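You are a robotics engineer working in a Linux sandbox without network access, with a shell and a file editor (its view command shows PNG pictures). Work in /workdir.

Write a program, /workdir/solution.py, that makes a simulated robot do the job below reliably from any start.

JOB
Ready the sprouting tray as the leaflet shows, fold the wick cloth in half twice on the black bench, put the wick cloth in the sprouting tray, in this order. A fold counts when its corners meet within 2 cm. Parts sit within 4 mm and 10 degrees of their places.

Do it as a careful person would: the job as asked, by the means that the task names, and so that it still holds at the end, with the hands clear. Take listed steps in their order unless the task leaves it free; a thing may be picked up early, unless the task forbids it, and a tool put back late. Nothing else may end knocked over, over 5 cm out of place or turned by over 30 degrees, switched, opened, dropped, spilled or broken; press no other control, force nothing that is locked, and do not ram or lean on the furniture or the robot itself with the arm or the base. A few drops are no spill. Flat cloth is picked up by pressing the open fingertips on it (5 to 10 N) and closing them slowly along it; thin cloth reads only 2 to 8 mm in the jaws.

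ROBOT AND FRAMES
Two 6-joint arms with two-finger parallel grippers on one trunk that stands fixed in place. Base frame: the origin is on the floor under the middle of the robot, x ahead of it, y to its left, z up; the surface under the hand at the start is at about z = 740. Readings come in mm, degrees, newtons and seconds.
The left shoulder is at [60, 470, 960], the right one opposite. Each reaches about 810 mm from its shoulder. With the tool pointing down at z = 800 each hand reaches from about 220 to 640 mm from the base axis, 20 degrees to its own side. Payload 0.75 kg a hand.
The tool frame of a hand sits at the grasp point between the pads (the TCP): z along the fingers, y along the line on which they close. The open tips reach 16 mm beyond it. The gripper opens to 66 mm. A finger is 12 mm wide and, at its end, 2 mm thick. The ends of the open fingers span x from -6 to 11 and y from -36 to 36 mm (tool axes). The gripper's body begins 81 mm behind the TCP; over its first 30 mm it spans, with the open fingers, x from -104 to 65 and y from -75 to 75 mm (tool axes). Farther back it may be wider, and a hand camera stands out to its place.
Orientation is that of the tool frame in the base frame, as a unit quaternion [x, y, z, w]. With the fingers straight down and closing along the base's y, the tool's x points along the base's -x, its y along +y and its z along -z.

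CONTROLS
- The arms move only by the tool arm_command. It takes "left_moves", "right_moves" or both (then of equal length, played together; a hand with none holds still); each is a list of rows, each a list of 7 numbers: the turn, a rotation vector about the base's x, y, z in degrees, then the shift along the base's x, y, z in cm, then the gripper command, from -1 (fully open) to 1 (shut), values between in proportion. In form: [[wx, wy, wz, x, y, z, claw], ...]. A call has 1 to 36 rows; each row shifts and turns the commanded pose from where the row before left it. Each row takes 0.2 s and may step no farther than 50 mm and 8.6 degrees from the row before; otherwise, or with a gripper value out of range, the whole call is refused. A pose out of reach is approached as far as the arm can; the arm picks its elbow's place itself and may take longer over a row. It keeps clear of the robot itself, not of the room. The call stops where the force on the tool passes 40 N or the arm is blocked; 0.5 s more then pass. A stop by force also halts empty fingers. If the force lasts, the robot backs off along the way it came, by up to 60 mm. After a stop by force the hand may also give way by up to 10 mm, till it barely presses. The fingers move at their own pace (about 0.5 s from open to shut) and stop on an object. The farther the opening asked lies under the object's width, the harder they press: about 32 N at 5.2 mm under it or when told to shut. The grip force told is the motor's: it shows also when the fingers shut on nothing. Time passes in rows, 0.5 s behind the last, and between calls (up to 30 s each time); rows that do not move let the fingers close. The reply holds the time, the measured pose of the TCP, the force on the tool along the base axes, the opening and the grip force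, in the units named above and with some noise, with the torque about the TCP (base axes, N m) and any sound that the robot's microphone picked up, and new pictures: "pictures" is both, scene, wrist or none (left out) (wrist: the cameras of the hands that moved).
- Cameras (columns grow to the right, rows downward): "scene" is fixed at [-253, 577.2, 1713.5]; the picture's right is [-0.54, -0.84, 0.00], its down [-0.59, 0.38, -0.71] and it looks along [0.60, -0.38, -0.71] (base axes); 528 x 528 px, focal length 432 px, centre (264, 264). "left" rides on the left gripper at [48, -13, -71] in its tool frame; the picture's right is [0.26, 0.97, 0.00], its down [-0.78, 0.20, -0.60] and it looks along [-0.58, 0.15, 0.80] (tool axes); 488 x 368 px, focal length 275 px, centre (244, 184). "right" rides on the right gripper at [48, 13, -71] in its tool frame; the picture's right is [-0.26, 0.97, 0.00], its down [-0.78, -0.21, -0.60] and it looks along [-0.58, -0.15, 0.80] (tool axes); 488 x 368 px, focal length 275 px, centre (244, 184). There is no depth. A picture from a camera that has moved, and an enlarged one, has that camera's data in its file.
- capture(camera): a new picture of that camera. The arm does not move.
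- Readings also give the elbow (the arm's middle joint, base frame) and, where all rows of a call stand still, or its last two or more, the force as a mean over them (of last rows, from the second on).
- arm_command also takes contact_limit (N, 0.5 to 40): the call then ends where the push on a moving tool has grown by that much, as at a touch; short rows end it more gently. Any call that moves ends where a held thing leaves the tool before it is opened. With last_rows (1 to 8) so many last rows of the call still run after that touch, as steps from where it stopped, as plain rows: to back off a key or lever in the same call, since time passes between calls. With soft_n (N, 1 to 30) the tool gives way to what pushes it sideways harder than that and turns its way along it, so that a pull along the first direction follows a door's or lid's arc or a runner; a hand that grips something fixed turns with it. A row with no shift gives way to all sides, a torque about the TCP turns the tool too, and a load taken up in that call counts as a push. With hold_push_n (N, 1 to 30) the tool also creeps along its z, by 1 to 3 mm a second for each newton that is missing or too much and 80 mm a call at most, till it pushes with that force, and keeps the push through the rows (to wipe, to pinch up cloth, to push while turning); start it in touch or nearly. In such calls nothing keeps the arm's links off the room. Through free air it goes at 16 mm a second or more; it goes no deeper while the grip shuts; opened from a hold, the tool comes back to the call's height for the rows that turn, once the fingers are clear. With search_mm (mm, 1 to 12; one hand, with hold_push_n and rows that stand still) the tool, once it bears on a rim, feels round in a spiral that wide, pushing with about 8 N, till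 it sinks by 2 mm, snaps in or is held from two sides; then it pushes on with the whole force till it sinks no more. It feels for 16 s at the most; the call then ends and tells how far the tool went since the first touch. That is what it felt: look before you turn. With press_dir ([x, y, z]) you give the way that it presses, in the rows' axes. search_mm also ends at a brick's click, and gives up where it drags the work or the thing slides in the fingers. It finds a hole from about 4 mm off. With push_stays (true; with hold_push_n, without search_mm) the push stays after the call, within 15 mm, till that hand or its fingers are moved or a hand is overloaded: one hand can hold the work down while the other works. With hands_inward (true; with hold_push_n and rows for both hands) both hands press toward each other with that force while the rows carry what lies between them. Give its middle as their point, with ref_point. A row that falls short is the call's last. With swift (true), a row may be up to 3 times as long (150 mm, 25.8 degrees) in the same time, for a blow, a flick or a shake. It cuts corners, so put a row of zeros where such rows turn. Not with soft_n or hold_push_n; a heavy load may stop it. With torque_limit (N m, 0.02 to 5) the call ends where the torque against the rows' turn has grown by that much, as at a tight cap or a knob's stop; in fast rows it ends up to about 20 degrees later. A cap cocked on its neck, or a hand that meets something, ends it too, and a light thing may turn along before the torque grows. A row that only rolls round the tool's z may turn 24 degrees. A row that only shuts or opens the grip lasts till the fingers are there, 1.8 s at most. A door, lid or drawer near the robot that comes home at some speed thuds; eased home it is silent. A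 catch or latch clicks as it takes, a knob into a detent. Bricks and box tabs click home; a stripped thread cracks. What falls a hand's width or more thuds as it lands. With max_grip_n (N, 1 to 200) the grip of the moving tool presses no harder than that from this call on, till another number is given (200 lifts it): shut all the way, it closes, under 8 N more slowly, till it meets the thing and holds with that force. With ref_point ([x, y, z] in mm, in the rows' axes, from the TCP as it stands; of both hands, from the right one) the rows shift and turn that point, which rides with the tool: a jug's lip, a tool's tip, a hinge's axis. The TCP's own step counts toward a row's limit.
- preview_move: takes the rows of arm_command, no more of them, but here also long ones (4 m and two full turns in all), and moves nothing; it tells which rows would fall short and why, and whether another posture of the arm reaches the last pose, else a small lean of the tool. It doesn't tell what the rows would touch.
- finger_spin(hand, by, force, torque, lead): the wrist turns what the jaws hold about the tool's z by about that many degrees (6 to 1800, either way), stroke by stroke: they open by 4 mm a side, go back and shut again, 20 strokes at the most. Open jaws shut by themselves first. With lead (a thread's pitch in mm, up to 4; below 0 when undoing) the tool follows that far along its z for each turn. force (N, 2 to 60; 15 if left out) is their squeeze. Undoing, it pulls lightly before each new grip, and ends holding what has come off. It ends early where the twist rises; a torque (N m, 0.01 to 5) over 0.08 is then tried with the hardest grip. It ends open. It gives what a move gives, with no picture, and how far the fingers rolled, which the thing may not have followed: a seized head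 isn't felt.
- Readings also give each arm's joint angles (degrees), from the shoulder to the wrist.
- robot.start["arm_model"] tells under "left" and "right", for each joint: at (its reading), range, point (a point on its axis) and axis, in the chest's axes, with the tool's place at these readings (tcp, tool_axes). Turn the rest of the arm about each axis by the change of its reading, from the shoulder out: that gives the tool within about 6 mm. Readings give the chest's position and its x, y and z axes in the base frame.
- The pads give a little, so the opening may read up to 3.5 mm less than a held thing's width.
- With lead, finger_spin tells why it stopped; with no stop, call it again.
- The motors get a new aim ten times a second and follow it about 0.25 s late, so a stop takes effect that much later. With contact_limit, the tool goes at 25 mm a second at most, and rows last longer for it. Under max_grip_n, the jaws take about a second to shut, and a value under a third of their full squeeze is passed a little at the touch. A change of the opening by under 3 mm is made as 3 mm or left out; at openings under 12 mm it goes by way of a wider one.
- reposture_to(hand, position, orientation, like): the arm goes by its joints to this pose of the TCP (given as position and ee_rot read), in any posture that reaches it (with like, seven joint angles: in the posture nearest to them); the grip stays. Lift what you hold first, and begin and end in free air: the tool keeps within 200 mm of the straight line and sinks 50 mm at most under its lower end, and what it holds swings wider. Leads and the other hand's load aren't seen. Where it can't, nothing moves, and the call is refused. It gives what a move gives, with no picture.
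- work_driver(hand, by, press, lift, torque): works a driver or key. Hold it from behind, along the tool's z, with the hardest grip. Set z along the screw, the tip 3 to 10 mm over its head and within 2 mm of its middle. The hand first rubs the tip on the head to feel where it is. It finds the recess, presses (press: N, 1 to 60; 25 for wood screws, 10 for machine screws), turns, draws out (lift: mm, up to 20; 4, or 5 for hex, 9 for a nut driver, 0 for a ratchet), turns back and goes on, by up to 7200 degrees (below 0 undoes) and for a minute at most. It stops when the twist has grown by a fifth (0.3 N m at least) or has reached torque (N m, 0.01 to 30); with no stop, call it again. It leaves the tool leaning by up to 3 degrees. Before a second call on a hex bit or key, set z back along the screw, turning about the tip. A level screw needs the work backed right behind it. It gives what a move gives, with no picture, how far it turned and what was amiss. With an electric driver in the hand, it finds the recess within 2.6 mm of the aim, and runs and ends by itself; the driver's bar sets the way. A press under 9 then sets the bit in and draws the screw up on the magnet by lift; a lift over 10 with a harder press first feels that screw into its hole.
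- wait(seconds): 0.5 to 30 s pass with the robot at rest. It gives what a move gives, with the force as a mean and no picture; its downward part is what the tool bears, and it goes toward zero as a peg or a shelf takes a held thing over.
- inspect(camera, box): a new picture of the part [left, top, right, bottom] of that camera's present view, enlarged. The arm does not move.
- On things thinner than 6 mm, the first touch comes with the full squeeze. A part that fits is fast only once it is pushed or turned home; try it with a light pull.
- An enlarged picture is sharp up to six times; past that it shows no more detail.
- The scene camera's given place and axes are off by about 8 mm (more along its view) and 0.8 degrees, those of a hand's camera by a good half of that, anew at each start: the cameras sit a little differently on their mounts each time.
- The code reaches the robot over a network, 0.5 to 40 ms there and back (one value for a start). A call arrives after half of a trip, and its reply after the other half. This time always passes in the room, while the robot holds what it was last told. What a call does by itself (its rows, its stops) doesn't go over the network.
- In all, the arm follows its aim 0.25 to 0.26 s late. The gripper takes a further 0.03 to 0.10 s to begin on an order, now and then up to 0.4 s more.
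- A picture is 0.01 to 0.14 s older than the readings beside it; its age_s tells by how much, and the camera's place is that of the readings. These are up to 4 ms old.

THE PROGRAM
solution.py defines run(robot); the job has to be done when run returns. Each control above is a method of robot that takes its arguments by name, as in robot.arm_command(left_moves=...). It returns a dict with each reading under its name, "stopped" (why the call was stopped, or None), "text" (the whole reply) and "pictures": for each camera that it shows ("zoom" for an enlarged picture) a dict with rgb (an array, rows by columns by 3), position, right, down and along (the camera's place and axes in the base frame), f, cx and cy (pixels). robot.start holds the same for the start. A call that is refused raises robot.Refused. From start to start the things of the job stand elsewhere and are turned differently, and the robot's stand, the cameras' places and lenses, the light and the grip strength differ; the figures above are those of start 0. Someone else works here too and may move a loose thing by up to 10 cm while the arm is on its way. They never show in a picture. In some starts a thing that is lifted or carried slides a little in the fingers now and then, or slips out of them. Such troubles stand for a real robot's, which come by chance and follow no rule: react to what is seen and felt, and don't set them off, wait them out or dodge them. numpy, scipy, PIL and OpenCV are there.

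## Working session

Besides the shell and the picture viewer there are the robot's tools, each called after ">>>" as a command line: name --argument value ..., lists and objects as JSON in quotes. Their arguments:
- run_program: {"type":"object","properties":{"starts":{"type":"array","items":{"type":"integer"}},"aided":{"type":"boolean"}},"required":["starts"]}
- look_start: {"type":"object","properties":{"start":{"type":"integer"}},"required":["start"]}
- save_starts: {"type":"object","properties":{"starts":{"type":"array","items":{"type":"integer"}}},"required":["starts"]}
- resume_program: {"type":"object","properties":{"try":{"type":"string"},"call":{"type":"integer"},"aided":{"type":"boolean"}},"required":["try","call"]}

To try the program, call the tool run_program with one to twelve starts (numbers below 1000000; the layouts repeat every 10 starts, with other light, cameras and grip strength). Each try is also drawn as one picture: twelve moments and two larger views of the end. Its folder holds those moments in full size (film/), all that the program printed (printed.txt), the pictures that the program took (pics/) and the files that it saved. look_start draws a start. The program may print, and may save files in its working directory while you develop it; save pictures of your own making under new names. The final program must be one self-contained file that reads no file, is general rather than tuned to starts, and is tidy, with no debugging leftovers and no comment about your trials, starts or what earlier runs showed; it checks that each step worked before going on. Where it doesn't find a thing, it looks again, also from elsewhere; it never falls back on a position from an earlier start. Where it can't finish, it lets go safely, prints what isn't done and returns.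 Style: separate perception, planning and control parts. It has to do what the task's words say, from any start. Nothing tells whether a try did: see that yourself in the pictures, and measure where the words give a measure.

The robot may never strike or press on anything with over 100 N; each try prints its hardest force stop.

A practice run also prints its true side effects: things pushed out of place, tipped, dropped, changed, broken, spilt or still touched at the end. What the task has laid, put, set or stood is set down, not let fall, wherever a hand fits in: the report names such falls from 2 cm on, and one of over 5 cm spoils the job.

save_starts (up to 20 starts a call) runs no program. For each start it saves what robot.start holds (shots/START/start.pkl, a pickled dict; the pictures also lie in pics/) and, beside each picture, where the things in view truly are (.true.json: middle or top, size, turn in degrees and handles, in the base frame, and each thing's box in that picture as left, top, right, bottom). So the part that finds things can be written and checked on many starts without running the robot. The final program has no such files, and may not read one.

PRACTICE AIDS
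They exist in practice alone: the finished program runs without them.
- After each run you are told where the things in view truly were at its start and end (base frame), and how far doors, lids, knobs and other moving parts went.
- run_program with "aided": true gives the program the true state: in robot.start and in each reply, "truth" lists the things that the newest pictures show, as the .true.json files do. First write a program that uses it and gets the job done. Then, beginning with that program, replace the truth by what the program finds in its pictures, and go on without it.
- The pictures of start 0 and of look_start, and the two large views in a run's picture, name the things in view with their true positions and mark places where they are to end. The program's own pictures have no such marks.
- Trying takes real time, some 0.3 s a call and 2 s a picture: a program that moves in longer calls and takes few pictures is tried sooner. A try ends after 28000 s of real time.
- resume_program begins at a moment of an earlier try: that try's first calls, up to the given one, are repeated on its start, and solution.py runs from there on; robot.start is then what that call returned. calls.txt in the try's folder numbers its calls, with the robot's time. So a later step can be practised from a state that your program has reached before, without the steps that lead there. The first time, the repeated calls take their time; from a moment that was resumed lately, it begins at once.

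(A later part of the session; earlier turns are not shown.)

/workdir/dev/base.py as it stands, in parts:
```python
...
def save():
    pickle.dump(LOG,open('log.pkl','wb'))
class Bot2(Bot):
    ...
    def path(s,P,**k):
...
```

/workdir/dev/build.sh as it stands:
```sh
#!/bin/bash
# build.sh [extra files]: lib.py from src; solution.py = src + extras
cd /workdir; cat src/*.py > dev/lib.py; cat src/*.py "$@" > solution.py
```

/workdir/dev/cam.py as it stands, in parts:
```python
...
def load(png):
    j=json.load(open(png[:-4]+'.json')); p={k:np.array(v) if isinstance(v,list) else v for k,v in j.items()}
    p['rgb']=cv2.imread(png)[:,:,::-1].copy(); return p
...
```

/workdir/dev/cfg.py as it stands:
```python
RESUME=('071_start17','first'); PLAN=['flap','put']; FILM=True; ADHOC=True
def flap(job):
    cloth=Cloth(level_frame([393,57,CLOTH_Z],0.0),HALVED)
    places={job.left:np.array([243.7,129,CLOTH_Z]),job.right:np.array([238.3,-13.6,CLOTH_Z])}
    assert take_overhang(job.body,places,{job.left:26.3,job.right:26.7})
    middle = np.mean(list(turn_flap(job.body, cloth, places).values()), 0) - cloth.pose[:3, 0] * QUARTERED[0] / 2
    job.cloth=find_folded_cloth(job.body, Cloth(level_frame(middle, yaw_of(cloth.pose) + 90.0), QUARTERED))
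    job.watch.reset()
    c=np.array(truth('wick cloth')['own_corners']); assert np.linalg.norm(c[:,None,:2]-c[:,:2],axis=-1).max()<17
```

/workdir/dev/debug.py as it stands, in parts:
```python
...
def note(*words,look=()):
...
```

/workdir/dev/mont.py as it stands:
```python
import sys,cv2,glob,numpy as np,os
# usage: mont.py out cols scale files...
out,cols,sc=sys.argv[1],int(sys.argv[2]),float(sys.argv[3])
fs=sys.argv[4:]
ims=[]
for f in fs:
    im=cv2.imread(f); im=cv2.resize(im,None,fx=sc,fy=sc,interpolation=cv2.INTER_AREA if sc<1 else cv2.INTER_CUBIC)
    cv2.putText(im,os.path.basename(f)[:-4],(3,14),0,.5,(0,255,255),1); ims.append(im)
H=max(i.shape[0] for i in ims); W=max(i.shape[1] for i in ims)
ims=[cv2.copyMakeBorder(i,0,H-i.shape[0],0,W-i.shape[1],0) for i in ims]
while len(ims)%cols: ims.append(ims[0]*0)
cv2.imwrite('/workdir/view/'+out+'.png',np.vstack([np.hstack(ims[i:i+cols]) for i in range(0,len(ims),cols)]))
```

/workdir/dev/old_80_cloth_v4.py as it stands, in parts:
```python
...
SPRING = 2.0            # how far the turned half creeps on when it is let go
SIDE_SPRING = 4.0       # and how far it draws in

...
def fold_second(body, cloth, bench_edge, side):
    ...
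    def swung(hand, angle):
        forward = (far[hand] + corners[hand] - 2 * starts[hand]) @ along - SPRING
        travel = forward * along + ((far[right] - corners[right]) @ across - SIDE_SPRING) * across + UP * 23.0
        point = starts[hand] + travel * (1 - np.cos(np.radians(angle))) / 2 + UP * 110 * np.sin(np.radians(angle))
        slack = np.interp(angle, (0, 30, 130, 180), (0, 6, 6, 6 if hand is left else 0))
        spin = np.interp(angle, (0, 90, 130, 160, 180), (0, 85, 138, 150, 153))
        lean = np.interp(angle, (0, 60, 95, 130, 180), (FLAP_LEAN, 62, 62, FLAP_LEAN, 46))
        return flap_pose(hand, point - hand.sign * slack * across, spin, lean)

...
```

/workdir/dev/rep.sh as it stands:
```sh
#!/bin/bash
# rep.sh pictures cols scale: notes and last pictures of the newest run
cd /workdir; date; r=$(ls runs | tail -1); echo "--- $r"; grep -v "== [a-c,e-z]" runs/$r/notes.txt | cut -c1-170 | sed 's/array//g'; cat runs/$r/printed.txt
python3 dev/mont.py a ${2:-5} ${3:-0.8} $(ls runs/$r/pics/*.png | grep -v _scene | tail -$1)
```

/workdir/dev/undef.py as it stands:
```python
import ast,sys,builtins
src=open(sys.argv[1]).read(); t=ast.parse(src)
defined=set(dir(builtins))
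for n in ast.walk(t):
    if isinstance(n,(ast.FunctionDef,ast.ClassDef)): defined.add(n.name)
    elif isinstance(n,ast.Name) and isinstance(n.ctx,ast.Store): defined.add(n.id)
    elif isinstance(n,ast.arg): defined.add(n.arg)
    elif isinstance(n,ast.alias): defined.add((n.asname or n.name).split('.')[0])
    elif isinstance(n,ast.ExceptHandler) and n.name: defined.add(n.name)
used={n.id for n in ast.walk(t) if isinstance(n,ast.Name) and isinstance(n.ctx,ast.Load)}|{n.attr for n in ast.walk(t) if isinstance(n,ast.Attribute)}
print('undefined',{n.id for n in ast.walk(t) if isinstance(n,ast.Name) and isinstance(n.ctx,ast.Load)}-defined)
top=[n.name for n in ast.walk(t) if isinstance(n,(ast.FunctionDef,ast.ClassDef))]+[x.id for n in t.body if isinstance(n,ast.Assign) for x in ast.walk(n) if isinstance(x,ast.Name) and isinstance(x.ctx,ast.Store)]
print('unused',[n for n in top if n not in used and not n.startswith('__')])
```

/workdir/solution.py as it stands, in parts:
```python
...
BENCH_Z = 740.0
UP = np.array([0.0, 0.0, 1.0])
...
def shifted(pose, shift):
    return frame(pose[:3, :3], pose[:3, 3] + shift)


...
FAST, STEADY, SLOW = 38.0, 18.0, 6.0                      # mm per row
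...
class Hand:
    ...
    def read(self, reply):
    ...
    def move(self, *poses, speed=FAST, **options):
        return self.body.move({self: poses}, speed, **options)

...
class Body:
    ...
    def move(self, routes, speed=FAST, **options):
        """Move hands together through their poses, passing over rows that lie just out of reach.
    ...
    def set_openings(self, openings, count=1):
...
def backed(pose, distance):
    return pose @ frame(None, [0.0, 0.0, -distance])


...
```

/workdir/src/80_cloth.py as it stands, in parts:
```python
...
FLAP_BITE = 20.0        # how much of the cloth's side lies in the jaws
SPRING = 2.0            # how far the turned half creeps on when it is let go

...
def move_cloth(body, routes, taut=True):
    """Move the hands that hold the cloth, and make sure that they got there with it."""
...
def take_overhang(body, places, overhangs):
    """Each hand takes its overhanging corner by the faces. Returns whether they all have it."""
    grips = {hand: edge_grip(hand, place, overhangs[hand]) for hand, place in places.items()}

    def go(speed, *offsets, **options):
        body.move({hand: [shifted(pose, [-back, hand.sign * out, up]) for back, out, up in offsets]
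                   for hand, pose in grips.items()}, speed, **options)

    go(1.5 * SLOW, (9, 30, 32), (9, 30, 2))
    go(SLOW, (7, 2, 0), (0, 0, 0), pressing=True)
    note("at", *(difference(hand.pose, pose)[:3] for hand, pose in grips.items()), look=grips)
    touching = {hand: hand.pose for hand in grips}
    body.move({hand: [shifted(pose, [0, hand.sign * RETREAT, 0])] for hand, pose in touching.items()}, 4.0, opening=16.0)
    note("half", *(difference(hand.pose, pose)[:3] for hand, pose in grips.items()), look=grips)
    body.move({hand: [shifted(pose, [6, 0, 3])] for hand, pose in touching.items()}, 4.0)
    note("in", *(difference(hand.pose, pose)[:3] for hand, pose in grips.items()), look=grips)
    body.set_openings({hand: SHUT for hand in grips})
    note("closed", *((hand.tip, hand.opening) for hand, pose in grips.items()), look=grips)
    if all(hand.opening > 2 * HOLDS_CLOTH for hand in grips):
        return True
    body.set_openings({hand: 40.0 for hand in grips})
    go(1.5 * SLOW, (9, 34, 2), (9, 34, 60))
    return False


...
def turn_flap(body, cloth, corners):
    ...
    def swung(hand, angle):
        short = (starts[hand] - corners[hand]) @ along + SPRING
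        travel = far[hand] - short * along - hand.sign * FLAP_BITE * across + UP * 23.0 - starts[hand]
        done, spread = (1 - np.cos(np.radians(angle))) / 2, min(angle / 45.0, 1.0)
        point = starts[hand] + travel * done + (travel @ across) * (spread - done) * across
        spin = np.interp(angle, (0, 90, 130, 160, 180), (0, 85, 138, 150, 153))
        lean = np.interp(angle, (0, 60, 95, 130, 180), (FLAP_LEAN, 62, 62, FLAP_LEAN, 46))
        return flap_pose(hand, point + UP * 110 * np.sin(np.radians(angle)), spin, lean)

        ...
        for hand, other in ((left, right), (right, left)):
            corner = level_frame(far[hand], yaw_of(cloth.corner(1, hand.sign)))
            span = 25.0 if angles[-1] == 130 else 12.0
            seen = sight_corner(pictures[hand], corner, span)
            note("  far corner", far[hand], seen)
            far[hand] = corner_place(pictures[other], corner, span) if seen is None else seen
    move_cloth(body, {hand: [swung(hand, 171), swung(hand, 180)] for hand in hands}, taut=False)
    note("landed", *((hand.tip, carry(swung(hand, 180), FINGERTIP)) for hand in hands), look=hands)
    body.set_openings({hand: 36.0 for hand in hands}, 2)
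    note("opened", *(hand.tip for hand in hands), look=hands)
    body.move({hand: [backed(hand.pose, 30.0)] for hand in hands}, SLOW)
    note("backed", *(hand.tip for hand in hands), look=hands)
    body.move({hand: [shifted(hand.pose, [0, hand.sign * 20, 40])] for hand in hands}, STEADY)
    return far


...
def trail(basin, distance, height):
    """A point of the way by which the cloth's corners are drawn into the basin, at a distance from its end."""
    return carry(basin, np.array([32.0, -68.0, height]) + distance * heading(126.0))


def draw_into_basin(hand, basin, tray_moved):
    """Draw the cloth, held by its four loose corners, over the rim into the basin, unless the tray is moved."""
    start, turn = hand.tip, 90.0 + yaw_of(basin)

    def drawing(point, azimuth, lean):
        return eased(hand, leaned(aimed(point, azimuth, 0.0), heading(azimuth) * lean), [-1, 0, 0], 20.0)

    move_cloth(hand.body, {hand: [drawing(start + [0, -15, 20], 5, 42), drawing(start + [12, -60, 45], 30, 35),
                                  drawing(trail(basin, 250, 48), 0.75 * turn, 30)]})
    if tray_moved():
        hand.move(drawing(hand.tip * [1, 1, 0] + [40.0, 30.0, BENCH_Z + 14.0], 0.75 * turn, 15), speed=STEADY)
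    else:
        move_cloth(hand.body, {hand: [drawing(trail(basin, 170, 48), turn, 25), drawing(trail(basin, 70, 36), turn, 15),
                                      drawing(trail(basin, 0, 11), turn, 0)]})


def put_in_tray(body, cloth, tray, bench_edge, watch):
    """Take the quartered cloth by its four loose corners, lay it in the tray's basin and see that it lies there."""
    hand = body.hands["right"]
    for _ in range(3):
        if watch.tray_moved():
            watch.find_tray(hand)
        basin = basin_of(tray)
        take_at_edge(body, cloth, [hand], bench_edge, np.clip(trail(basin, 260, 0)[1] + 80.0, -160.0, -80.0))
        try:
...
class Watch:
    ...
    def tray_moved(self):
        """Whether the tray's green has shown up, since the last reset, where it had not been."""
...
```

```bash
cd /workdir && dev/rep.sh 12 4 0.9 | grep -v "would fall"
```

```text
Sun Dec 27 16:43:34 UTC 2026
--- 078_start17
[50 0s]    TRUE [[546,-20,741],[245,-18,732],[242,-18,731],[541,-16,742]] top 756 open 0.52 spread 304
[50 0s] new green 56144.00
[51 0s]   lean 42.00 3.00
[54 0s]   lean 42.00 -3.00
[57 109s]    TRUE [[546,-20,741],[245,-18,733],[242,-17,732],[541,-16,742]] top 756 open 0.52 spread 304
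[58 109s] at [-4.8  0.4 -1.8] [-12.   -0.2  -2.2]
[60 110s]    TRUE [[546,-20,741],[243,-14,743],[238,-13,744],[540,-17,742]] top 756 open 0.52 spread 308
[61 110s] half [-4.9  9.1 -1. ] [-12.8 -10.2  -3.3]
[63 112s]    TRUE [[546,-20,741],[246,-11,753],[240,-10,754],[541,-17,742]] top 759 open 0.52 spread 306
[64 112s] in [ 0.2  2.5 -0.5] [-4.6 -2.4 -0.9]
[66 113s]    TRUE [[544,-20,741],[246,-6,758],[240,-5,759],[536,-18,742]] top 759 open 0.51 spread 304
[67 113s] closed (([258. , 108. , 743.9]), 2.0) (([247.7,  11.3, 743.4]), 2.0)
[69 125s] moved [-5.1 -7.6 -7.   1.8  1.6 -1.3] [-8.7  8.5 -4.8 -2.   0.3  1.5]
[70 125s]    TRUE [[543,-20,741],[473,1,857],[474,2,856],[534,-16,742]] top 857 open 0.27 spread 73
[71 125s]   far corner [543.7 129.  741.5] [540.3 131.8 741.5]
[71 125s]   far corner [538.3 -13.6 741.5] [540.9 -16.1 741.5]
[72 127s] moved [-5.8 -8.6 -0.8  0.3 -0.2 -0.4] [-7.8  7.6 -0.3  0.1  0.4  0.3]
[73 127s]    TRUE [[543,-20,741],[520,-5,814],[521,-4,812],[534,-16,742]] top 814 open 0.25 spread 27
[74 127s]   far corner [540.3 131.8 741.5] None
[74 127s]   corner [540.3 131.8 741.5] [531.9 136.1 741.5]
[74 127s]   far corner [540.9 -16.1 741.5] [541.1 -16.  741.5]
[75 129s] moved [-1.3 -7.   4.6 -0.1  0.1 -0.2] [-7.9 11.9  2.8  0.2 -0.2  0.7]
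[76 129s]    TRUE [[543,-20,741],[527,-2,783],[528,0,781],[534,-16,742]] top 783 open 0.25 spread 25
[77 129s] landed (([514.2, 109.1, 769.2]), ([515.6, 116.1, 764.5])) (([521.7,  16. , 767.4]), ([529.7,   4. , 764.5]))
[78 130s]    text: right hand out of reach, approached as far as the arm can: row 1 (row 1: the arm can't take that pose from this posture; short by 0.0 mm and 3.0 degree
[79 130s]    TRUE [[543,-21,741],[537,-2,779],[537,-1,777],[535,-16,742]] top 781 open 0.25 spread 21
[80 130s] opened [513.  108.5 769.1] [521.7  17.6 768.2]
[82 132s]    TRUE [[543,-21,741],[547,-18,742],[546,-8,741],[535,-16,742]] top 769 open 0.27 spread 14
[83 132s] backed [523.4 148.  779.5] [544.4 -34.3 774.7]
[85 138s]    text: right hand out of reach, approached as far as the arm can: row 12 (row 12: joint 2 at its end (1 is at the shoulder); short by 2.0 mm and 3.0 degrees)
[86 140s]    text: right hand out of reach, approached as far as the arm can: row 8 (row 8: the arm is stretched; short by 9.0 mm and 7.0 degrees)
[87 145s]    text: right hand out of reach, approached as far as the arm can: row 20 (row 20: the arm is stretched; short by 3.0 mm and 3.0 degrees)
[89 146s] folded [474.8  62.9 741.5] 88.33 1.00
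[89 146s]   corner [545.6 -12.2 741.5] [544.3 -16.5 741.5]
[90 146s] new green 6320.00
[91 146s] == done flap 
[92 146s] new green 0.00
[95 153s] pressed [-0.2  0.9  4.4 -0.6 -2.2  1.8] [ 4.5  5.5 13.2]
[97 165s] slid [-2.8 -6.7 -0.4 -2.5  0.6  0.9] [-0.3 -2.1  0.4]
[98 166s] slid [ 1.1  0.6 -1.2 -2.6  0.7  0.7] [-3.8 -7.3 10.1]
[102 172s]    TRUE [[253,-172,740],[247,-175,739],[265,-173,741],[256,-163,741]] top 766 open 0.27 spread 18
[102 172s]   overhang right [ 244.5 -171.5  741.5] 266.00 [ 284.  -171.5  741.5] 21.48
[103 172s]   lean 42.00 3.00
[106 177s] at [-7.  -1.1 -2.6]
[108 179s]    TRUE [[254,-171,747],[244,-174,749],[265,-173,742],[256,-163,745]] top 766 open 0.27 spread 21
[108 179s] half [ -8.7 -11.4  -1. ]
[110 181s]    TRUE [[260,-161,752],[248,-169,755],[269,-167,747],[259,-158,751]] top 766 open 0.26 spread 21
[110 181s] in [ 0.7 -1.6  0. ]
[112 182s]    TRUE [[262,-153,758],[250,-161,766],[272,-156,763],[262,-151,756]] top 768 open 0.25 spread 23
[112 182s] closed (([ 261.8, -142.3,  750.9]), 2.4)
[113 188s] moved [-6.  -4.6 -9.  -0.7  1.3  0.2]
[114 188s]    TRUE [[417,-271,792],[420,-287,801],[421,-263,796],[415,-272,789]] top 801 open 0.25 spread 24
[114 188s] new green 0.00
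[115 192s]    stop: stopped in row 20 (right hand): the force on the tool passed its limit at 54 N (the readings are from after th
[115 192s] moved [-29.1  32.3  12.1   0.5   6.8   2.9]
03, in put_in_tray
    draw_into_basin(hand, basin, watch.tray_moved)
    ~~~~~~~~~~~~~~~^^^^^^^^^^^^^^^^^^^^^^^^^^^^^^^
  File "solution.py", line 1890, in draw_into_basin
    move_cloth(hand.body, {hand: [drawing(trail(basin, 170, 48), turn, 25), drawing(trail(basin, 70, 36), turn, 15),
    ~~~~~~~~~~^^^^^^^^^^^^^^^^^^^^^^^^^^^^^^^^^^^^^^^^^^^^^^^^^^^^^^^^^^^^^^^^^^^^^^^^^^^^^^^^^^^^^^^^^^^^^^^^^^^^^^
                                  drawing(trail(basin, 0, 11), turn, 0)]})
                                  ^^^^^^^^^^^^^^^^^^^^^^^^^^^^^^^^^^^^^^^^
  File "solution.py", line 1550, in move_cloth
    raise Trouble(f"a hand with the wick cloth was stopped ({stopped})")
<run_path>.Trouble: a hand with the wick cloth was stopped (stopped in row 20 (right hand): the force on the tool passed its limit at 54 N (the readings are from after the stop); the commanded pose is now the measured one)
```

```bash
cd /workdir && python3 - <<'E'
import pickle,numpy as np,sys
sys.path.insert(0,'dev')
np.set_printoptions(precision=0,suppress=True,linewidth=200)
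L=pickle.load(open('runs/078_start17/log.pkl','rb'))
print(np.array(L[0][2]['arm_model']['right']['range']).T)
for i,(n,k,o) in enumerate(L):
    j=i+49
    if 66<=j<=96 and n=='arm_command':
        print(j,round(o['time_s'],1),len(k.get('right_moves',[])),np.array(o['right_position']),np.array(o['right_joint angles']),np.array(o['right_elbow']),np.array(o['right_ft_force']), '|',np.array(o['left_joint angles']))
        if 84<=j<=88: print('    ',o['text'][:600].replace('\n',' / '))
E
```

```text
[[-175. -104.    0.    2. -175. -105. -175.]
 [ 175.   70.    0.  178.  175.  126.  175.]]
68 121.7 36 [415.  -1. 864.] [41. 38.  0. 88. 73. 41. 91.] [ 236. -319. 1160.] [-6. -3.  2.] | [ 28.  29.   0. 105.  77.  48.  74.]
69 124.7 12 [465.  -0. 847.] [ 40.  48.   0.  64.  38.  50. 156.] [ 259. -300. 1118.] [-8. -6.  1.] | [ 29.  36.   0.  86.  47.  50. 136.]
72 127.2 7 [510.  -3. 804.] [ 36.  58.   0.  55.  46.  50. 159.] [ 291. -301. 1068.] [-7. -1.  2.] | [ 26.  45.   0.  80.  57.  49. 137.]
75 128.8 4 [517.   1. 773.] [ 36.  63.   0.  52.  51.  49. 157.] [ 300. -298. 1041.] [-10.   0.   3.] | [ 24.  49.   0.  81.  63.  49. 132.]
78 130.3 2 [517.   3. 774.] [ 36.  64.   0.  51.  51.  49. 157.] [ 299. -298. 1041.] [ 4.  4. -1.] | [ 24.  49.   0.  81.  63.  49. 132.]
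81 132.4 7 [539. -49. 781.] [ 30.  61.   0.  55.  52.  53. 152.] [ 312. -325. 1055.] [ 9.  7. -6.] | [ 20.  46.   0.  84.  62.  51. 131.]
84 133.9 4 [540. -68. 821.] [ 28.  54.   0.  60.  51.  55. 152.] [ 305. -339. 1087.] [12.  7. -5.] | [ 17.  41.   0.  86.  58.  54. 133.]
     time_s: 133.9 / left_position: [523.3, 184.3, 830.2] / left_ee_rot: [0.894, -0.215, 0.096, 0.381] / left_ft_force: [8.7, -3.5, -4.7] / left_wrist_torque: [-0.02, -0.12, 0.07] / left_width: 35.9 / left_gripper_force: 0.1 / left_joint angles: [17.0, 41.1, 0.0, 85.5, 58.3, 53.9, 133.4] / left_elbow: [291.1, 399.0, 1146.9] / right_position: [540.3, -68.2, 820.9] / right_ee_rot: [0.894, 0.232, 0.082, -0.375] / right_ft_force: [12.4, 6.6, -4.6] / right_wrist_torque: [0.03, 0.0, -0.1] / right_width: 35.9 / right_gripper_force: 0.0 / right_joint angles: [28.2, 54.3, 0.0, 60.4, 51.3, 54.8, 152.0] / right_elbow: [305.1, -339.1, 1087.0
85 137.6 36 [518. -70. 882.] [ 32.  67.   0.  16.  30.  95. 133.] [ 315. -313. 1022.] [-8. -4.  0.] | [ 17.  29.   0.  73.  28.  81. 127.]
     time_s: 137.6 / left_position: [495.1, 234.9, 956.0] / left_ee_rot: [0.817, -0.523, 0.052, 0.237] / left_ft_force: [1.1, -0.2, -4.6] / left_wrist_torque: [-0.05, 0.04, 0.13] / left_width: 65.8 / left_gripper_force: 0.2 / left_joint angles: [17.4, 28.8, 0.0, 73.2, 28.5, 80.8, 126.8] / left_elbow: [248.2, 411.0, 1194.2] / right_position: [518.0, -69.9, 882.3] / right_ee_rot: [0.73, 0.632, 0.046, -0.256] / right_ft_force: [-8.1, -3.9, 0.2] / right_wrist_torque: [0.08, 0.06, -0.06] / right_width: 65.8 / right_gripper_force: 0.0 / right_joint angles: [31.7, 67.1, 0.0, 16.5, 30.2, 94.9, 133.0] / right_elbow: [315.0, -313.1, 1021.9
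86 140.3 30 [484. -73. 882.] [ 39.  65.   0.  16.  12. 102.  98.] [ 290. -282. 1032.] [ 0. -1. -2.] | [ 22.  21.   0.  78.  10.  83. 103.]
     time_s: 140.3 / left_position: [466.7, 272.7, 974.7] / left_ee_rot: [-0.659, 0.747, -0.018, -0.082] / left_ft_force: [9.6, -4.4, 0.5] / left_wrist_torque: [-0.05, 0.15, 0.09] / left_width: 65.8 / left_gripper_force: 0.1 / left_joint angles: [21.8, 21.0, 0.0, 78.1, 9.5, 83.4, 103.3] / left_elbow: [211.0, 410.1, 1219.0] / right_position: [484.4, -73.1, 881.6] / right_ee_rot: [0.474, 0.874, 0.004, -0.104] / right_ft_force: [0.3, -0.8, -2.1] / right_wrist_torque: [0.08, -0.04, -0.09] / right_width: 65.8 / right_gripper_force: 0.1 / right_joint angles: [39.2, 65.2, 0.0, 16.1, 11.6, 102.5, 98.2] / right_elbow: [290.1, -282.1, 1032
87 145.1 23 [440. -47. 932.] [ 48.  60.   0.  15.   1. 108. -25.] [ 255. -255. 1057.] [ 4.  5. -1.] | [ 13.  -0.   0. 101.   2.  82.  10.]
     time_s: 145.1 / left_position: [392.1, 384.4, 1005.2] / left_ee_rot: [0.028, 0.999, -0.012, -0.025] / left_ft_force: [7.7, -2.0, 1.0] / left_wrist_torque: [-0.01, -0.07, 0.09] / left_width: 65.8 / left_gripper_force: 0.1 / left_joint angles: [13.3, -0.5, 0.0, 101.2, 2.0, 81.8, 9.7] / left_elbow: [115.0, 457.0, 1261.0] / right_position: [440.5, -47.2, 931.5] / right_ee_rot: [-0.593, 0.805, -0.002, -0.03] / right_ft_force: [4.5, 5.3, -1.3] / right_wrist_torque: [-0.07, 0.01, -0.12] / right_width: 65.8 / right_gripper_force: 0.1 / right_joint angles: [47.8, 60.3, 0.0, 15.3, 0.6, 107.8, -24.8] / right_elbow: [254.9, -254.8, 1057
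88 146.4 3 [432. -42. 928.] [ 49.  52.   0.  33.  -1.  97. -41.] [ 237. -263. 1099.] [10. 11.  0.] | [ 11.  -4.   0. 106.   0.  79.  -0.]
     time_s: 146.4 / left_position: [382.1, 403.5, 1002.1] / left_ee_rot: [0.102, 0.995, -0.004, -0.007] / left_ft_force: [6.7, -2.3, 0.3] / left_wrist_torque: [-0.08, -0.06, 0.1] / left_width: 65.8 / left_gripper_force: 0.1 / left_joint angles: [11.3, -4.0, 0.0, 105.9, 0.5, 79.1, -0.5] / left_elbow: [97.9, 462.0, 1263.1] / right_position: [432.0, -42.5, 927.9] / right_ee_rot: [0.708, -0.706, 0.011, 0.01] / right_ft_force: [9.5, 10.6, 0.3] / right_wrist_torque: [0.03, 0.07, -0.12] / right_width: 65.8 / right_gripper_force: 0.0 / right_joint angles: [49.4, 51.7, 0.0, 32.8, -1.2, 96.7, -41.1] / right_elbow: [236.9, -263.0, 1099.0] / 
93 149.9 12 [486.  26. 791.] [  38.   58.    0.   67.   80.   42. -110.] [ 287. -295. 1067.] [-8. -6.  5.] | [ 11.  -4.   0. 106.   0.  79.  -1.]
94 152.4 9 [491.  31. 756.] [  38.   65.    0.   60.   80.   44. -111.] [ 296. -289. 1032.] [-9. -6.  8.] | [ 11.  -4.   0. 106.   0.  79.  -1.]
95 153.3 2 [490.  29. 756.] [  38.   65.    0.   60.   78.   44. -112.] [ 295. -289. 1035.] [ 4.  6. 13.] | [ 11.  -4.   0. 106.   0.  79.  -1.]
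96 161.2 36 [361. -77. 762.] [53. 37.  0. 98. -2. 29. 29.] [ 196. -289. 1165.] [5. 5. 5.] | [ 11.  -4.   0. 106.   0.  79.  -1.]
```

View /workdir/runs/078_start17/film.png

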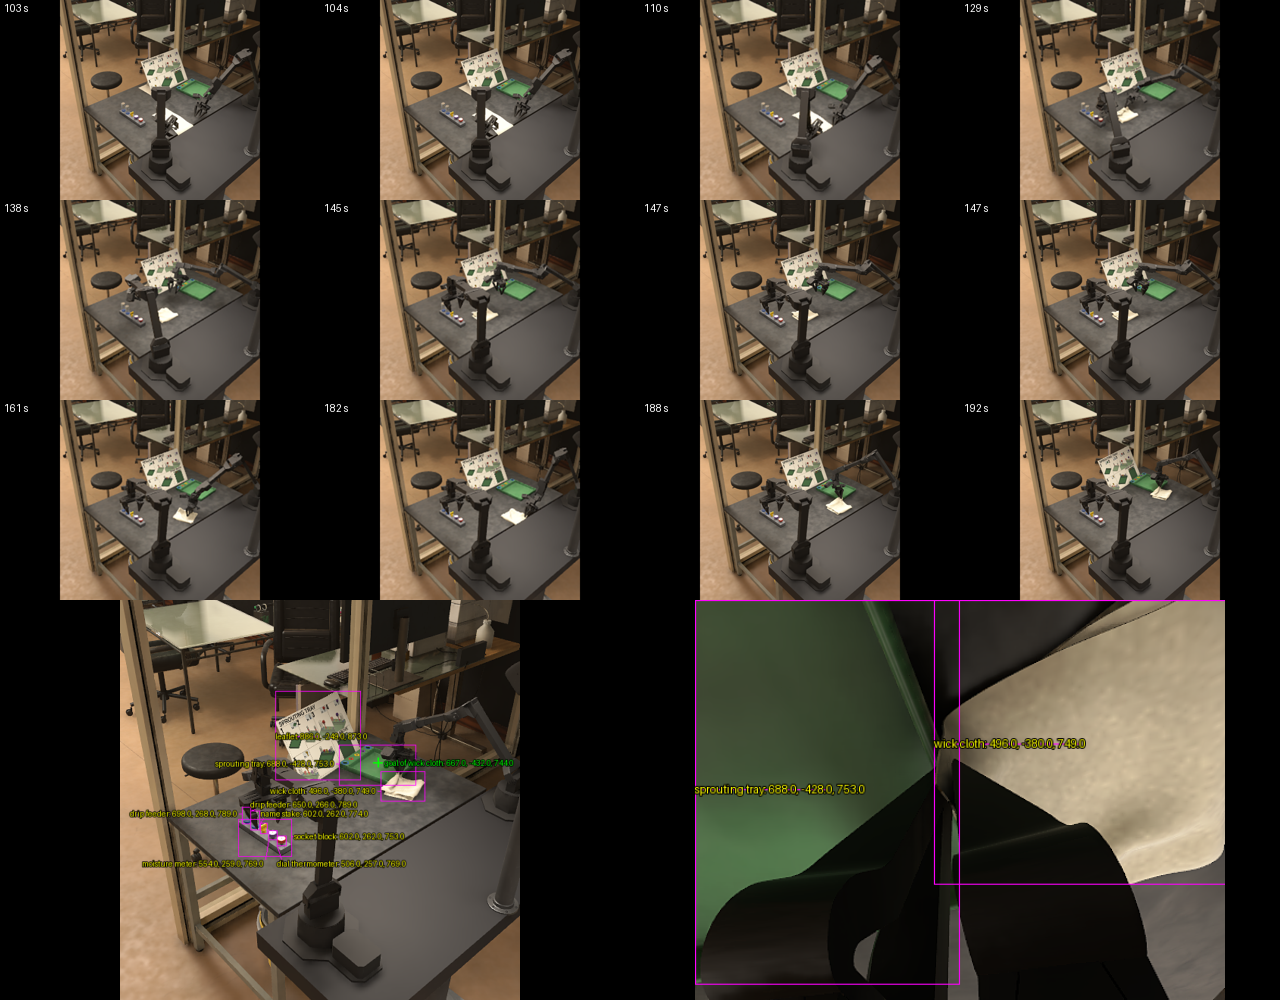

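```bash
cd /workdir && ls runs/078_start17/film runs/078_start17/pics | grep png | tail -32 | tr '\n' ' '; python3 - <<'E'
import pickle,numpy as np,sys
sys.path.insert(0,'dev')
np.set_printoptions(precision=0,suppress=True,linewidth=200)
L=pickle.load(open('runs/078_start17/log.pkl','rb'))
for i,(n,k,o) in enumerate(L):
    j=i+49
    if 111<=j and n=='arm_command':
        r=np.array(k['right_moves'])
        print(j,round(o['time_s'],1),len(r),np.array(o['right_position']),np.array(o['right_joint angles']),np.array(o['right_ft_force']))
        print(np.cumsum(r[:,3:6]*10,0)[::2].T)
E
grep -n "def empty_tray" -A22 src/30_things.py
python3 - <<'E'
from PIL import Image
import glob
fs=sorted(glob.glob('/workdir/runs/078_start17/film/*.png'))[-3:]
ims=[Image.open(f).convert('RGB') for f in fs]; print([i.size for i in ims])
out=Image.new('RGB',(1800,1000))
for k,im in enumerate(ims):
    s=im.size[0]/528; out.paste(im.crop([int(v*s) for v in (230,140,430,340)]).resize((600,600),Image.LANCZOS),(600*k,0))
ps=sorted(glob.glob('/workdir/runs/078_start17/pics/*_right.png'))[-5:]
for k,p in enumerate(ps): out.paste(Image.open(p).convert('RGB').resize((360,271)),(360*k,610))
out.crop((0,0,1800,885)).save('/workdir/view/a.png')
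E
```

```text
10_188s.png 11_192s.png 083_right.png 084_scene.png 091_left.png 092_right.png 095_left.png 096_right.png 098_left.png 099_right.png 101_left.png 102_right.png 106_left.png 107_right.png 109_left.png 110_right.png 113_left.png 114_right.png 116_left.png 117_right.png 119_left.png 120_right.png 128_right.png 129_scene.png 130_zoom.png 131_scene.png 143_right.png 147_right.png 149_right.png 151_right.png 154_right.png 156_scene.png 111 181.9 1 [ 260. -150.  763.] [ 43.  28.   0. 138. 121.  34. -76.] [-0. -0.  7.]
[[0.]
 [0.]
 [0.]]
113 187.7 25 [ 419. -273.  796.] [ 21.  43.   0.  83.  17.  82. -58.] [-8. -2.  2.]
[[   6.    6.   10.   14.   18.   23.   42.   64.   87.  110.  132.  154.  166.]
 [  -2.  -16.  -28.  -39.  -51.  -62.  -73.  -82.  -91. -100. -109. -118. -122.]
 [  10.   27.   33.   38.   45.   51.   42.   41.   40.   40.   39.   39.   39.]]
115 192.4 20 [ 553. -420.  782.] [  6.  46.   0.  72.  -1.  69. -93.] [-8. -2.  1.]
[[  -4.   10.   25.   40.   57.   79.  101.  121.  139.  154.]
 [  -7.  -20.  -33.  -47.  -63.  -89. -115. -140. -162. -180.]
 [  -8.   -6.   -3.   -1.    0.   -4.   -8.   -6.  -15.  -25.]]
81:def empty_tray():
82-    body = [box((-21.5, 21.5), (-110, 110), (0, SOCKET_TOP), "green"),
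83-            box((-241, -21.5), (-109.5, 109.5), (0, SOCKET_TOP - 0.7), "green")]
84-    kinds = (FEEDER, THERMOMETER, STAKE, METER, FEEDER)
85-    sockets = [Socket(kind, (0.0, 46.0 * (2 - i)), False) for i, kind in enumerate(kinds)]
86-    return Holder("sprouting tray", body, sockets, True)
87-
88-
89-def full_rack():
90-    body = [box((-120, 120), (-24, 24), (1, SOCKET_TOP), "grey")]
91-    kinds = (THERMOMETER, METER, STAKE, FEEDER, FEEDER)
92-    sockets = [Socket(kind, (48.0 * (i - 2), 0.0), True) for i, kind in enumerate(kinds)]
93-    return Holder("socket block", body, sockets, False)
94-
95-
96-HUES = {"red": (2, 16, 0.42), "yellow": (48, 13, 0.5), "green": (122, 38, 0.18),
97-        "blue": (222, 22, 0.3), "purple": (283, 34, 0.22)}
98-
99-
100-def colour_mask(picture, colour):
101-    smooth = cv2.GaussianBlur(picture.colours, (0, 0), 0.7)
102-    hue, saturation, value = np.moveaxis(cv2.cvtColor(smooth, cv2.COLOR_RGB2HSV), -1, 0)
103-    middle, width, least = HUES[colour]
[(640, 400), (640, 400), (640, 400)]
```

View /workdir/view/a.png

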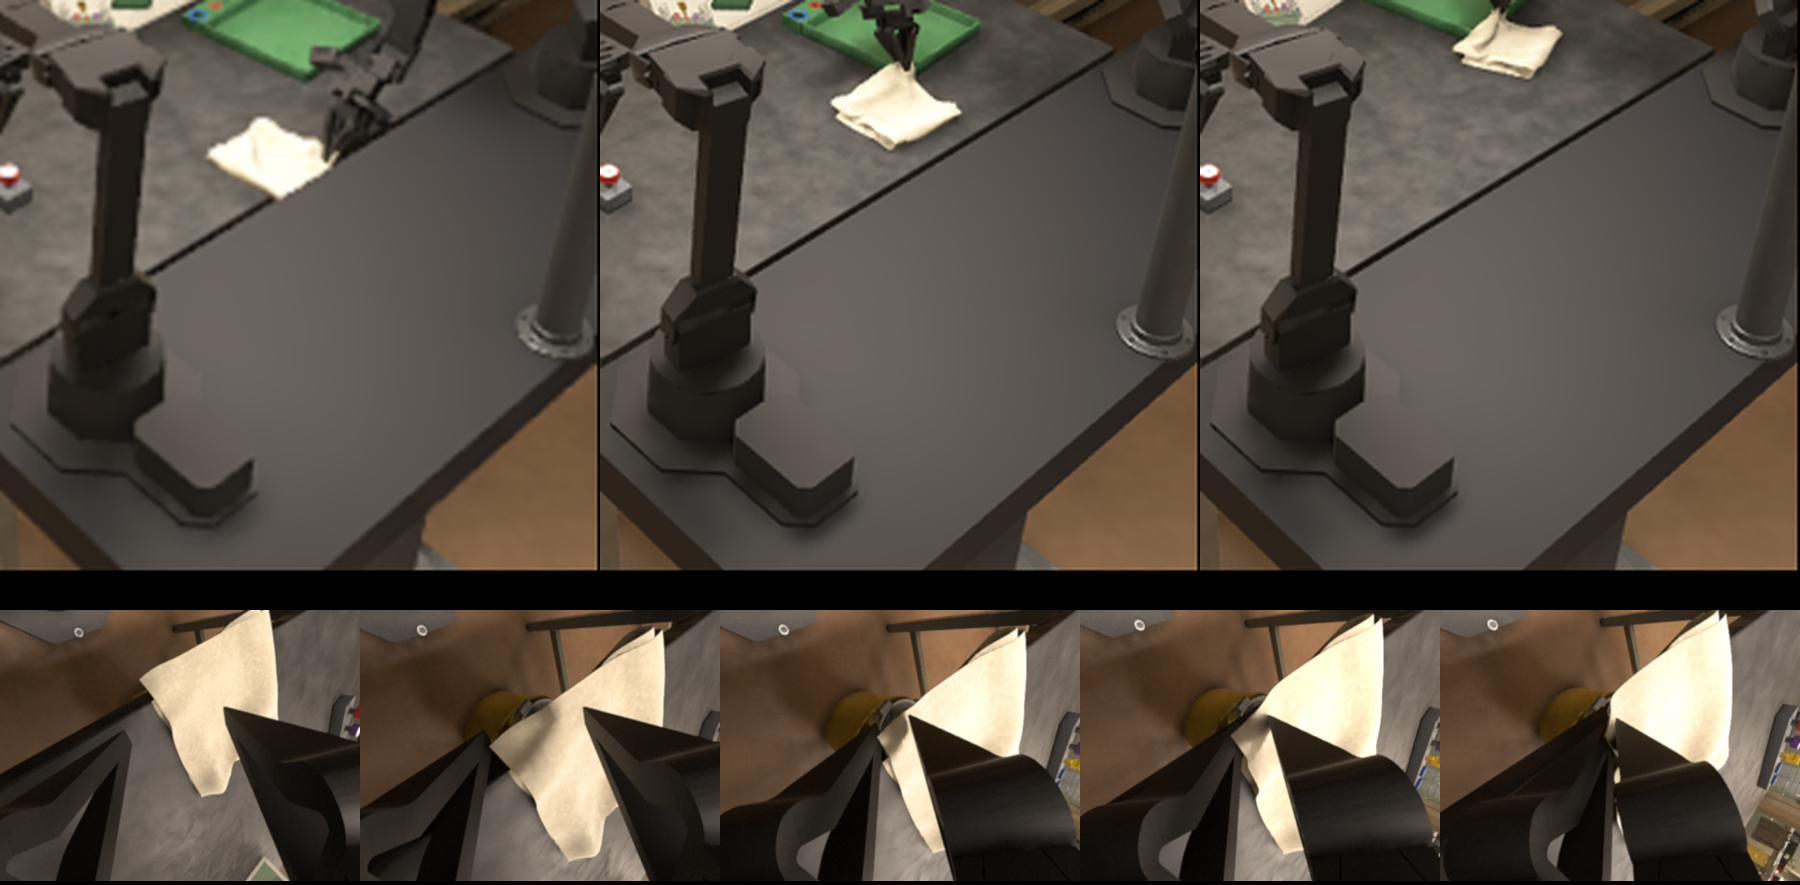

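```bash
cd /workdir && python3 - <<'E'
p='src/80_cloth.py'; s=open(p).read()
s=s.replace("shifted(pose, [6, 0, 3])","shifted(pose, [6, max(hand.sign * 6.0, -1.0), 3])")
s=s.replace('''        short = (starts[hand] - corners[hand]) @ along + SPRING
        travel = far[hand] - short * along - hand.sign * FLAP_BITE * across + UP * 23.0 - starts[hand]
        done, spread = (1 - np.cos(np.radians(angle))) / 2, min(angle / 45.0, 1.0)
        point = starts[hand] + travel * done + (travel @ across) * (spread - done) * across
''','''        forward = (far[hand] + corners[hand] - 2 * starts[hand]) @ along - SPRING
        travel = forward * along + (far[right] - corners[right]) @ across * across + UP * 19.0
        slack = -hand.sign * min(angle / 30.0, 1.0) * (5.0 if hand is left else 2.0) * across
        point = starts[hand] + slack + travel * (1 - np.cos(np.radians(angle))) / 2
''')
import re
s=re.sub(r'FLAP_BITE = .*\n','',s).replace('SPRING = 2.0 ','SPRING = 4.0 ')
s=s.replace('''    body.move({hand: [shifted(hand.pose, [0, hand.sign * 20, 40])] for hand in hands}, STEADY)
''','''    body.move({hand: [shifted(hand.pose, [-15, hand.sign * 20, 60]), shifted(hand.pose, [-70, hand.sign * 90, 110])]
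               for hand in hands})
''')
a=s.index('    move_cloth(hand.body, {hand: [drawing(start + [0, -15, 20]'); b=s.index('def put_in_tray(')
s=s[:a]+'''    move_cloth(hand.body, {hand: [drawing(start + [0, -15, 20], 5, 42), drawing(start + [12, -60, 55], 30, 35),
                                  drawing(trail(basin, 270, 74), 0.7 * turn, 30)]}, taut=False)
    if tray_moved():
        hand.move(drawing(hand.tip * [1, 1, 0] + [20.0, 50.0, BENCH_Z + 14.0], 0.7 * turn, 15), speed=STEADY)
        return
    move_cloth(hand.body, {hand: [drawing(trail(basin, 170, 74), turn, 25), drawing(trail(basin, 70, 48), turn, 15),
                                  drawing(trail(basin, 0, 13), turn, 5)]}, taut=False)


'''+s[b:]
open(p,'w').write(s)
E
dev/build.sh dev/debug.py dev/cfg.py; python3 dev/undef.py solution.py
```

```text
undefined {'QUEUE', 'Q0'}
unused ['run', 'run', 'queued', 'flap', 'ADHOC']
```

>>> resume_program --try "071_start17" --call 64 --aided true

```text
start 17: the program ran to its end; ended at 149 s after 39 calls; force stops 0; side effects: none; picture: runs/079_start17/film.png
truly, at the start (base frame, mm): sprouting tray middle [566.0, -389.0, 753.0], turned -85.0 degrees; drip feeder middle [697.0, 267.0, 789.0], turned -87.0 degrees; dial thermometer middle [506.0, 256.0, 769.0], turned -87.0 degrees; name stake middle [602.0, 262.0, 774.0], turned -87.0 degrees; moisture meter middle [554.0, 259.0, 769.0], turned -87.0 degrees; drip feeder middle [650.0, 264.0, 789.0], turned -87.0 degrees; wick cloth middle [486.0, -56.0, 740.0], its own corners [[325.0, 97.0, 741.0], [333.0, -206.0, 741.0], [637.0, -203.0, 741.0], [629.0, 99.0, 741.0]], 100% lying open; black bench top [615.0, -95.0, 740.0], turned -90.0 degrees; sprouting tray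 top [544.0, -391.0, 744.0], turned -85.0 degrees
truly, at the end (base frame, mm): sprouting tray middle [566.0, -389.0, 753.0], turned -85.0 degrees; drip feeder middle [697.0, 267.0, 789.0], turned -87.0 degrees; dial thermometer middle [506.0, 256.0, 769.0], turned -87.0 degrees; name stake middle [602.0, 262.0, 774.0], turned -87.0 degrees; moisture meter middle [554.0, 259.0, 769.0], turned -87.0 degrees; drip feeder middle [650.0, 264.0, 789.0], turned -87.0 degrees; wick cloth middle [464.0, 58.0, 745.0], its own corners [[533.0, -20.0, 741.0], [529.0, -13.0, 744.0], [543.0, -10.0, 741.0], [526.0, -17.0, 742.0]], 26% lying open; black bench top [615.0, -95.0, 740.0], turned -90.0 degrees; sprouting tray top [544.0, -391.0, 744.0], turned -85.0 degrees; socket block middle [602.0, 262.0, 753.0], turned -87.0 degrees
Traceback (most recent call last):
  File "solution.py", line 2114, in run
    steps[name]() if name in steps else globals()[name](job)
                                        ~~~~~~~~~~~~~~~^^^^^
  File "solution.py", line 2132, in flap
    c=np.array(truth('wick cloth')['own_corners']); assert np.linalg.norm(c[:,None,:2]-c[:,:2],axis=-1).max()<17
                                                           ^^^^^^^^^^^^^^^^^^^^^^^^^^^^^^^^^^^^^^^^^^^^^^^^^^^^^
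AssertionError
```

```bash
cd /workdir && dev/rep.sh 12 4 0.9 | grep -v "would fall"
```

```text
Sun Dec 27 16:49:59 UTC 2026
--- 079_start17
[50 0s]    TRUE [[546,-20,741],[245,-18,732],[242,-18,731],[541,-16,742]] top 756 open 0.52 spread 304
[50 0s] new green 56144.00
[51 0s]   lean 42.00 3.00
[54 0s]   lean 42.00 -3.00
[57 109s]    TRUE [[546,-20,741],[244,-17,733],[242,-16,733],[541,-16,742]] top 756 open 0.52 spread 304
[58 109s] at [-4.2  0.7 -1. ] [-11.7   0.8  -1.8]
[60 110s]    TRUE [[546,-20,741],[243,-14,743],[238,-13,744],[540,-17,742]] top 756 open 0.52 spread 308
[61 110s]    TRUE [[546,-20,741],[243,-14,743],[238,-13,745],[540,-17,742]] top 756 open 0.52 spread 308
[61 110s] half [-4.2  9.4 -0.2] [-13.2  -9.4  -3.4]
[63 112s]    TRUE [[546,-20,741],[247,-10,754],[239,-9,753],[540,-17,742]] top 759 open 0.52 spread 307
[64 112s] in [1.8 7.7 2.9] [-3.3 -2.7  0.7]
[66 118s]    TRUE [[540,-17,741],[248,-4,758],[241,-2,759],[532,-16,742]] top 762 open 0.49 spread 299
[67 118s] closed (([261.7, 112.5, 748.4]), 2.2) (([250.1,  12.2, 745.2]), 2.0)
[69 129s] moved [ -2.9  -0.4 -10.    1.4   1.5  -0.4] [-5.7  3.5 -6.9 -2.1  0.3  0.8]
[70 129s]    TRUE [[533,-20,741],[474,5,854],[478,7,854],[525,-17,742]] top 854 open 0.26 spread 64
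[71 129s]    TRUE [[533,-20,741],[474,5,854],[478,7,855],[525,-17,742]] top 855 open 0.26 spread 64
[71 129s]   far corner [543.7 129.  741.5] [538.1 132.  741.5]
[71 129s]   far corner [538.3 -13.6 741.5] [529.9 -13.6 741.5]
[72 132s] moved [-2.2 -1.1 -2.5  0.5 -0.1 -0. ] [-0.4 -0.4 -1.3 -0.1  0.  -0.4]
[73 132s]    TRUE [[533,-20,741],[514,-1,812],[517,0,811],[525,-17,742]] top 812 open 0.25 spread 27
[74 132s]   far corner [538.1 132.  741.5] None
[74 132s]   corner [538.1 132.  741.5] [529.  140.4 741.5]
[74 132s]   far corner [529.9 -13.6 741.5] [531.  -15.1 741.5]
[75 133s] moved [ 1.1 -0.8  3.7  0.1 -0.4  0.6] [ 0.   0.4  0.7 -0.4  0.1 -0.3]
[76 133s]    TRUE [[533,-20,741],[522,-3,779],[526,-2,779],[525,-17,742]] top 781 open 0.25 spread 20
[77 133s] landed (([508.3, 105.2, 771.1]), ([507. , 106. , 767.4])) (([515.2,  13. , 764.9]), ([515.2,  12.7, 764.2]))
[79 135s]    TRUE [[533,-20,741],[527,-6,759],[538,-4,763],[526,-17,742]] top 774 open 0.26 spread 18
[80 135s] opened [507.8 105.2 771. ] [515.4  12.7 764.1]
[82 137s]    TRUE [[533,-20,741],[529,-13,744],[543,-10,741],[526,-17,742]] top 767 open 0.26 spread 18
[83 137s] backed [508.9 129.8 790.2] [515.9 -10.8 783.6]
[87 149s] folded [457.   65.5 741.5] 86.67 1.00
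[87 149s]   corner [525.6 -11.7 741.5] [540.4 -18.1 741.5]
[88 149s] new green 6256.00
Traceback (most recent call last):
  File "solution.py", line 2114, in run
    steps[name]() if name in steps else globals()[name](job)
                                        ~~~~~~~~~~~~~~~^^^^^
  File "solution.py", line 2132, in flap
    c=np.array(truth('wick cloth')['own_corners']); assert np.linalg.norm(c[:,None,:2]-c[:,:2],axis=-1).max()<17
                                                           ^^^^^^^^^^^^^^^^^^^^^^^^^^^^^^^^^^^^^^^^^^^^^^^^^^^^^
AssertionError
```

```bash
cd /workdir && python3 - <<'E'
p='src/80_cloth.py'; s=open(p).read()
s=s.replace("shifted(pose, [6, max(hand.sign * 6.0, -1.0), 3])","shifted(pose, [5, max(hand.sign * 6.0, -1.0), 3])")
s=s.replace("across * across + UP * 19.0","across * across").replace("slack = -hand.sign * min(angle / 30.0, 1.0) * (5.0 if hand is left else 2.0) * across","slack = min(angle / 30.0, 1.0) * (-9.0 if hand is left else -2.0) * across")
s=s.replace('''        slack = min(angle''','''        travel[2] = BENCH_Z + 16.0 - starts[hand][2]
        slack = min(angle''')
s=s.replace('SPRING = 4.0 ','SPRING = 8.0 ')
s=s.replace('''    body.set_openings({hand: 36.0 for hand in hands}, 2)
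    note("opened", *(hand.tip for hand in hands), look=hands)
    body.move({hand: [backed(hand.pose, 30.0)] for hand in hands}, SLOW)
''','''    body.set_openings({hand: 14.0 for hand in hands})
    note("opened", *(hand.tip for hand in hands), look=hands)
    body.move({hand: [shifted(backed(hand.pose, 32.0), [0, hand.sign * 6.0, 0])] for hand in hands}, SLOW, opening=40.0)
''')
open(p,'w').write(s)
E
sed -i 's/max()<17/max()<19/' dev/cfg.py; dev/build.sh dev/debug.py dev/cfg.py; python3 dev/undef.py solution.py
```

```text
undefined {'Q0', 'QUEUE'}
unused ['run', 'run', 'queued', 'flap', 'ADHOC']
```

>>> resume_program --try "071_start17" --call 64 --aided true

```text
start 17: the program ran to its end; ended at 219 s after 84 calls; force stops 0; side effects: none; picture: runs/080_start17/film.png
truly, at the start (base frame, mm): sprouting tray middle [566.0, -389.0, 753.0], turned -85.0 degrees; drip feeder middle [697.0, 267.0, 789.0], turned -87.0 degrees; dial thermometer middle [506.0, 256.0, 769.0], turned -87.0 degrees; name stake middle [602.0, 262.0, 774.0], turned -87.0 degrees; moisture meter middle [554.0, 259.0, 769.0], turned -87.0 degrees; drip feeder middle [650.0, 264.0, 789.0], turned -87.0 degrees; wick cloth middle [486.0, -56.0, 740.0], its own corners [[325.0, 97.0, 741.0], [333.0, -206.0, 741.0], [637.0, -203.0, 741.0], [629.0, 99.0, 741.0]], 100% lying open; black bench top [615.0, -95.0, 740.0], turned -90.0 degrees; sprouting tray top [544.0, -391.0, 744.0], turned -85.0 degrees
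truly, at the end (base frame, mm): sprouting tray middle [566.0, -389.0, 753.0], turned -85.0 degrees; drip feeder middle [697.0, 268.0, 789.0], turned -88.0 degrees; dial thermometer middle [505.0, 261.0, 769.0], turned -90.0 degrees; name stake middle [601.0, 264.0, 774.0], turned -88.0 degrees; moisture meter middle [553.0, 262.0, 769.0], turned -88.0 degrees; drip feeder middle [649.0, 266.0, 789.0], turned -88.0 degrees; wick cloth middle [540.0, -389.0, 752.0], its own corners [[606.0, -438.0, 745.0], [588.0, -468.0, 754.0], [610.0, -451.0, 762.0], [583.0, -448.0, 745.0]], 24% lying open; black bench top [615.0, -95.0, 740.0], turned -90.0 degrees; sprouting tray top [544.0, -391.0, 744.0], turned -85.0 degrees; socket block middle [601.0, 264.0, 753.0], turned -88.0 degrees; leaflet middle [829.0, -257.0, 873.0], turned -89.0 degrees
```

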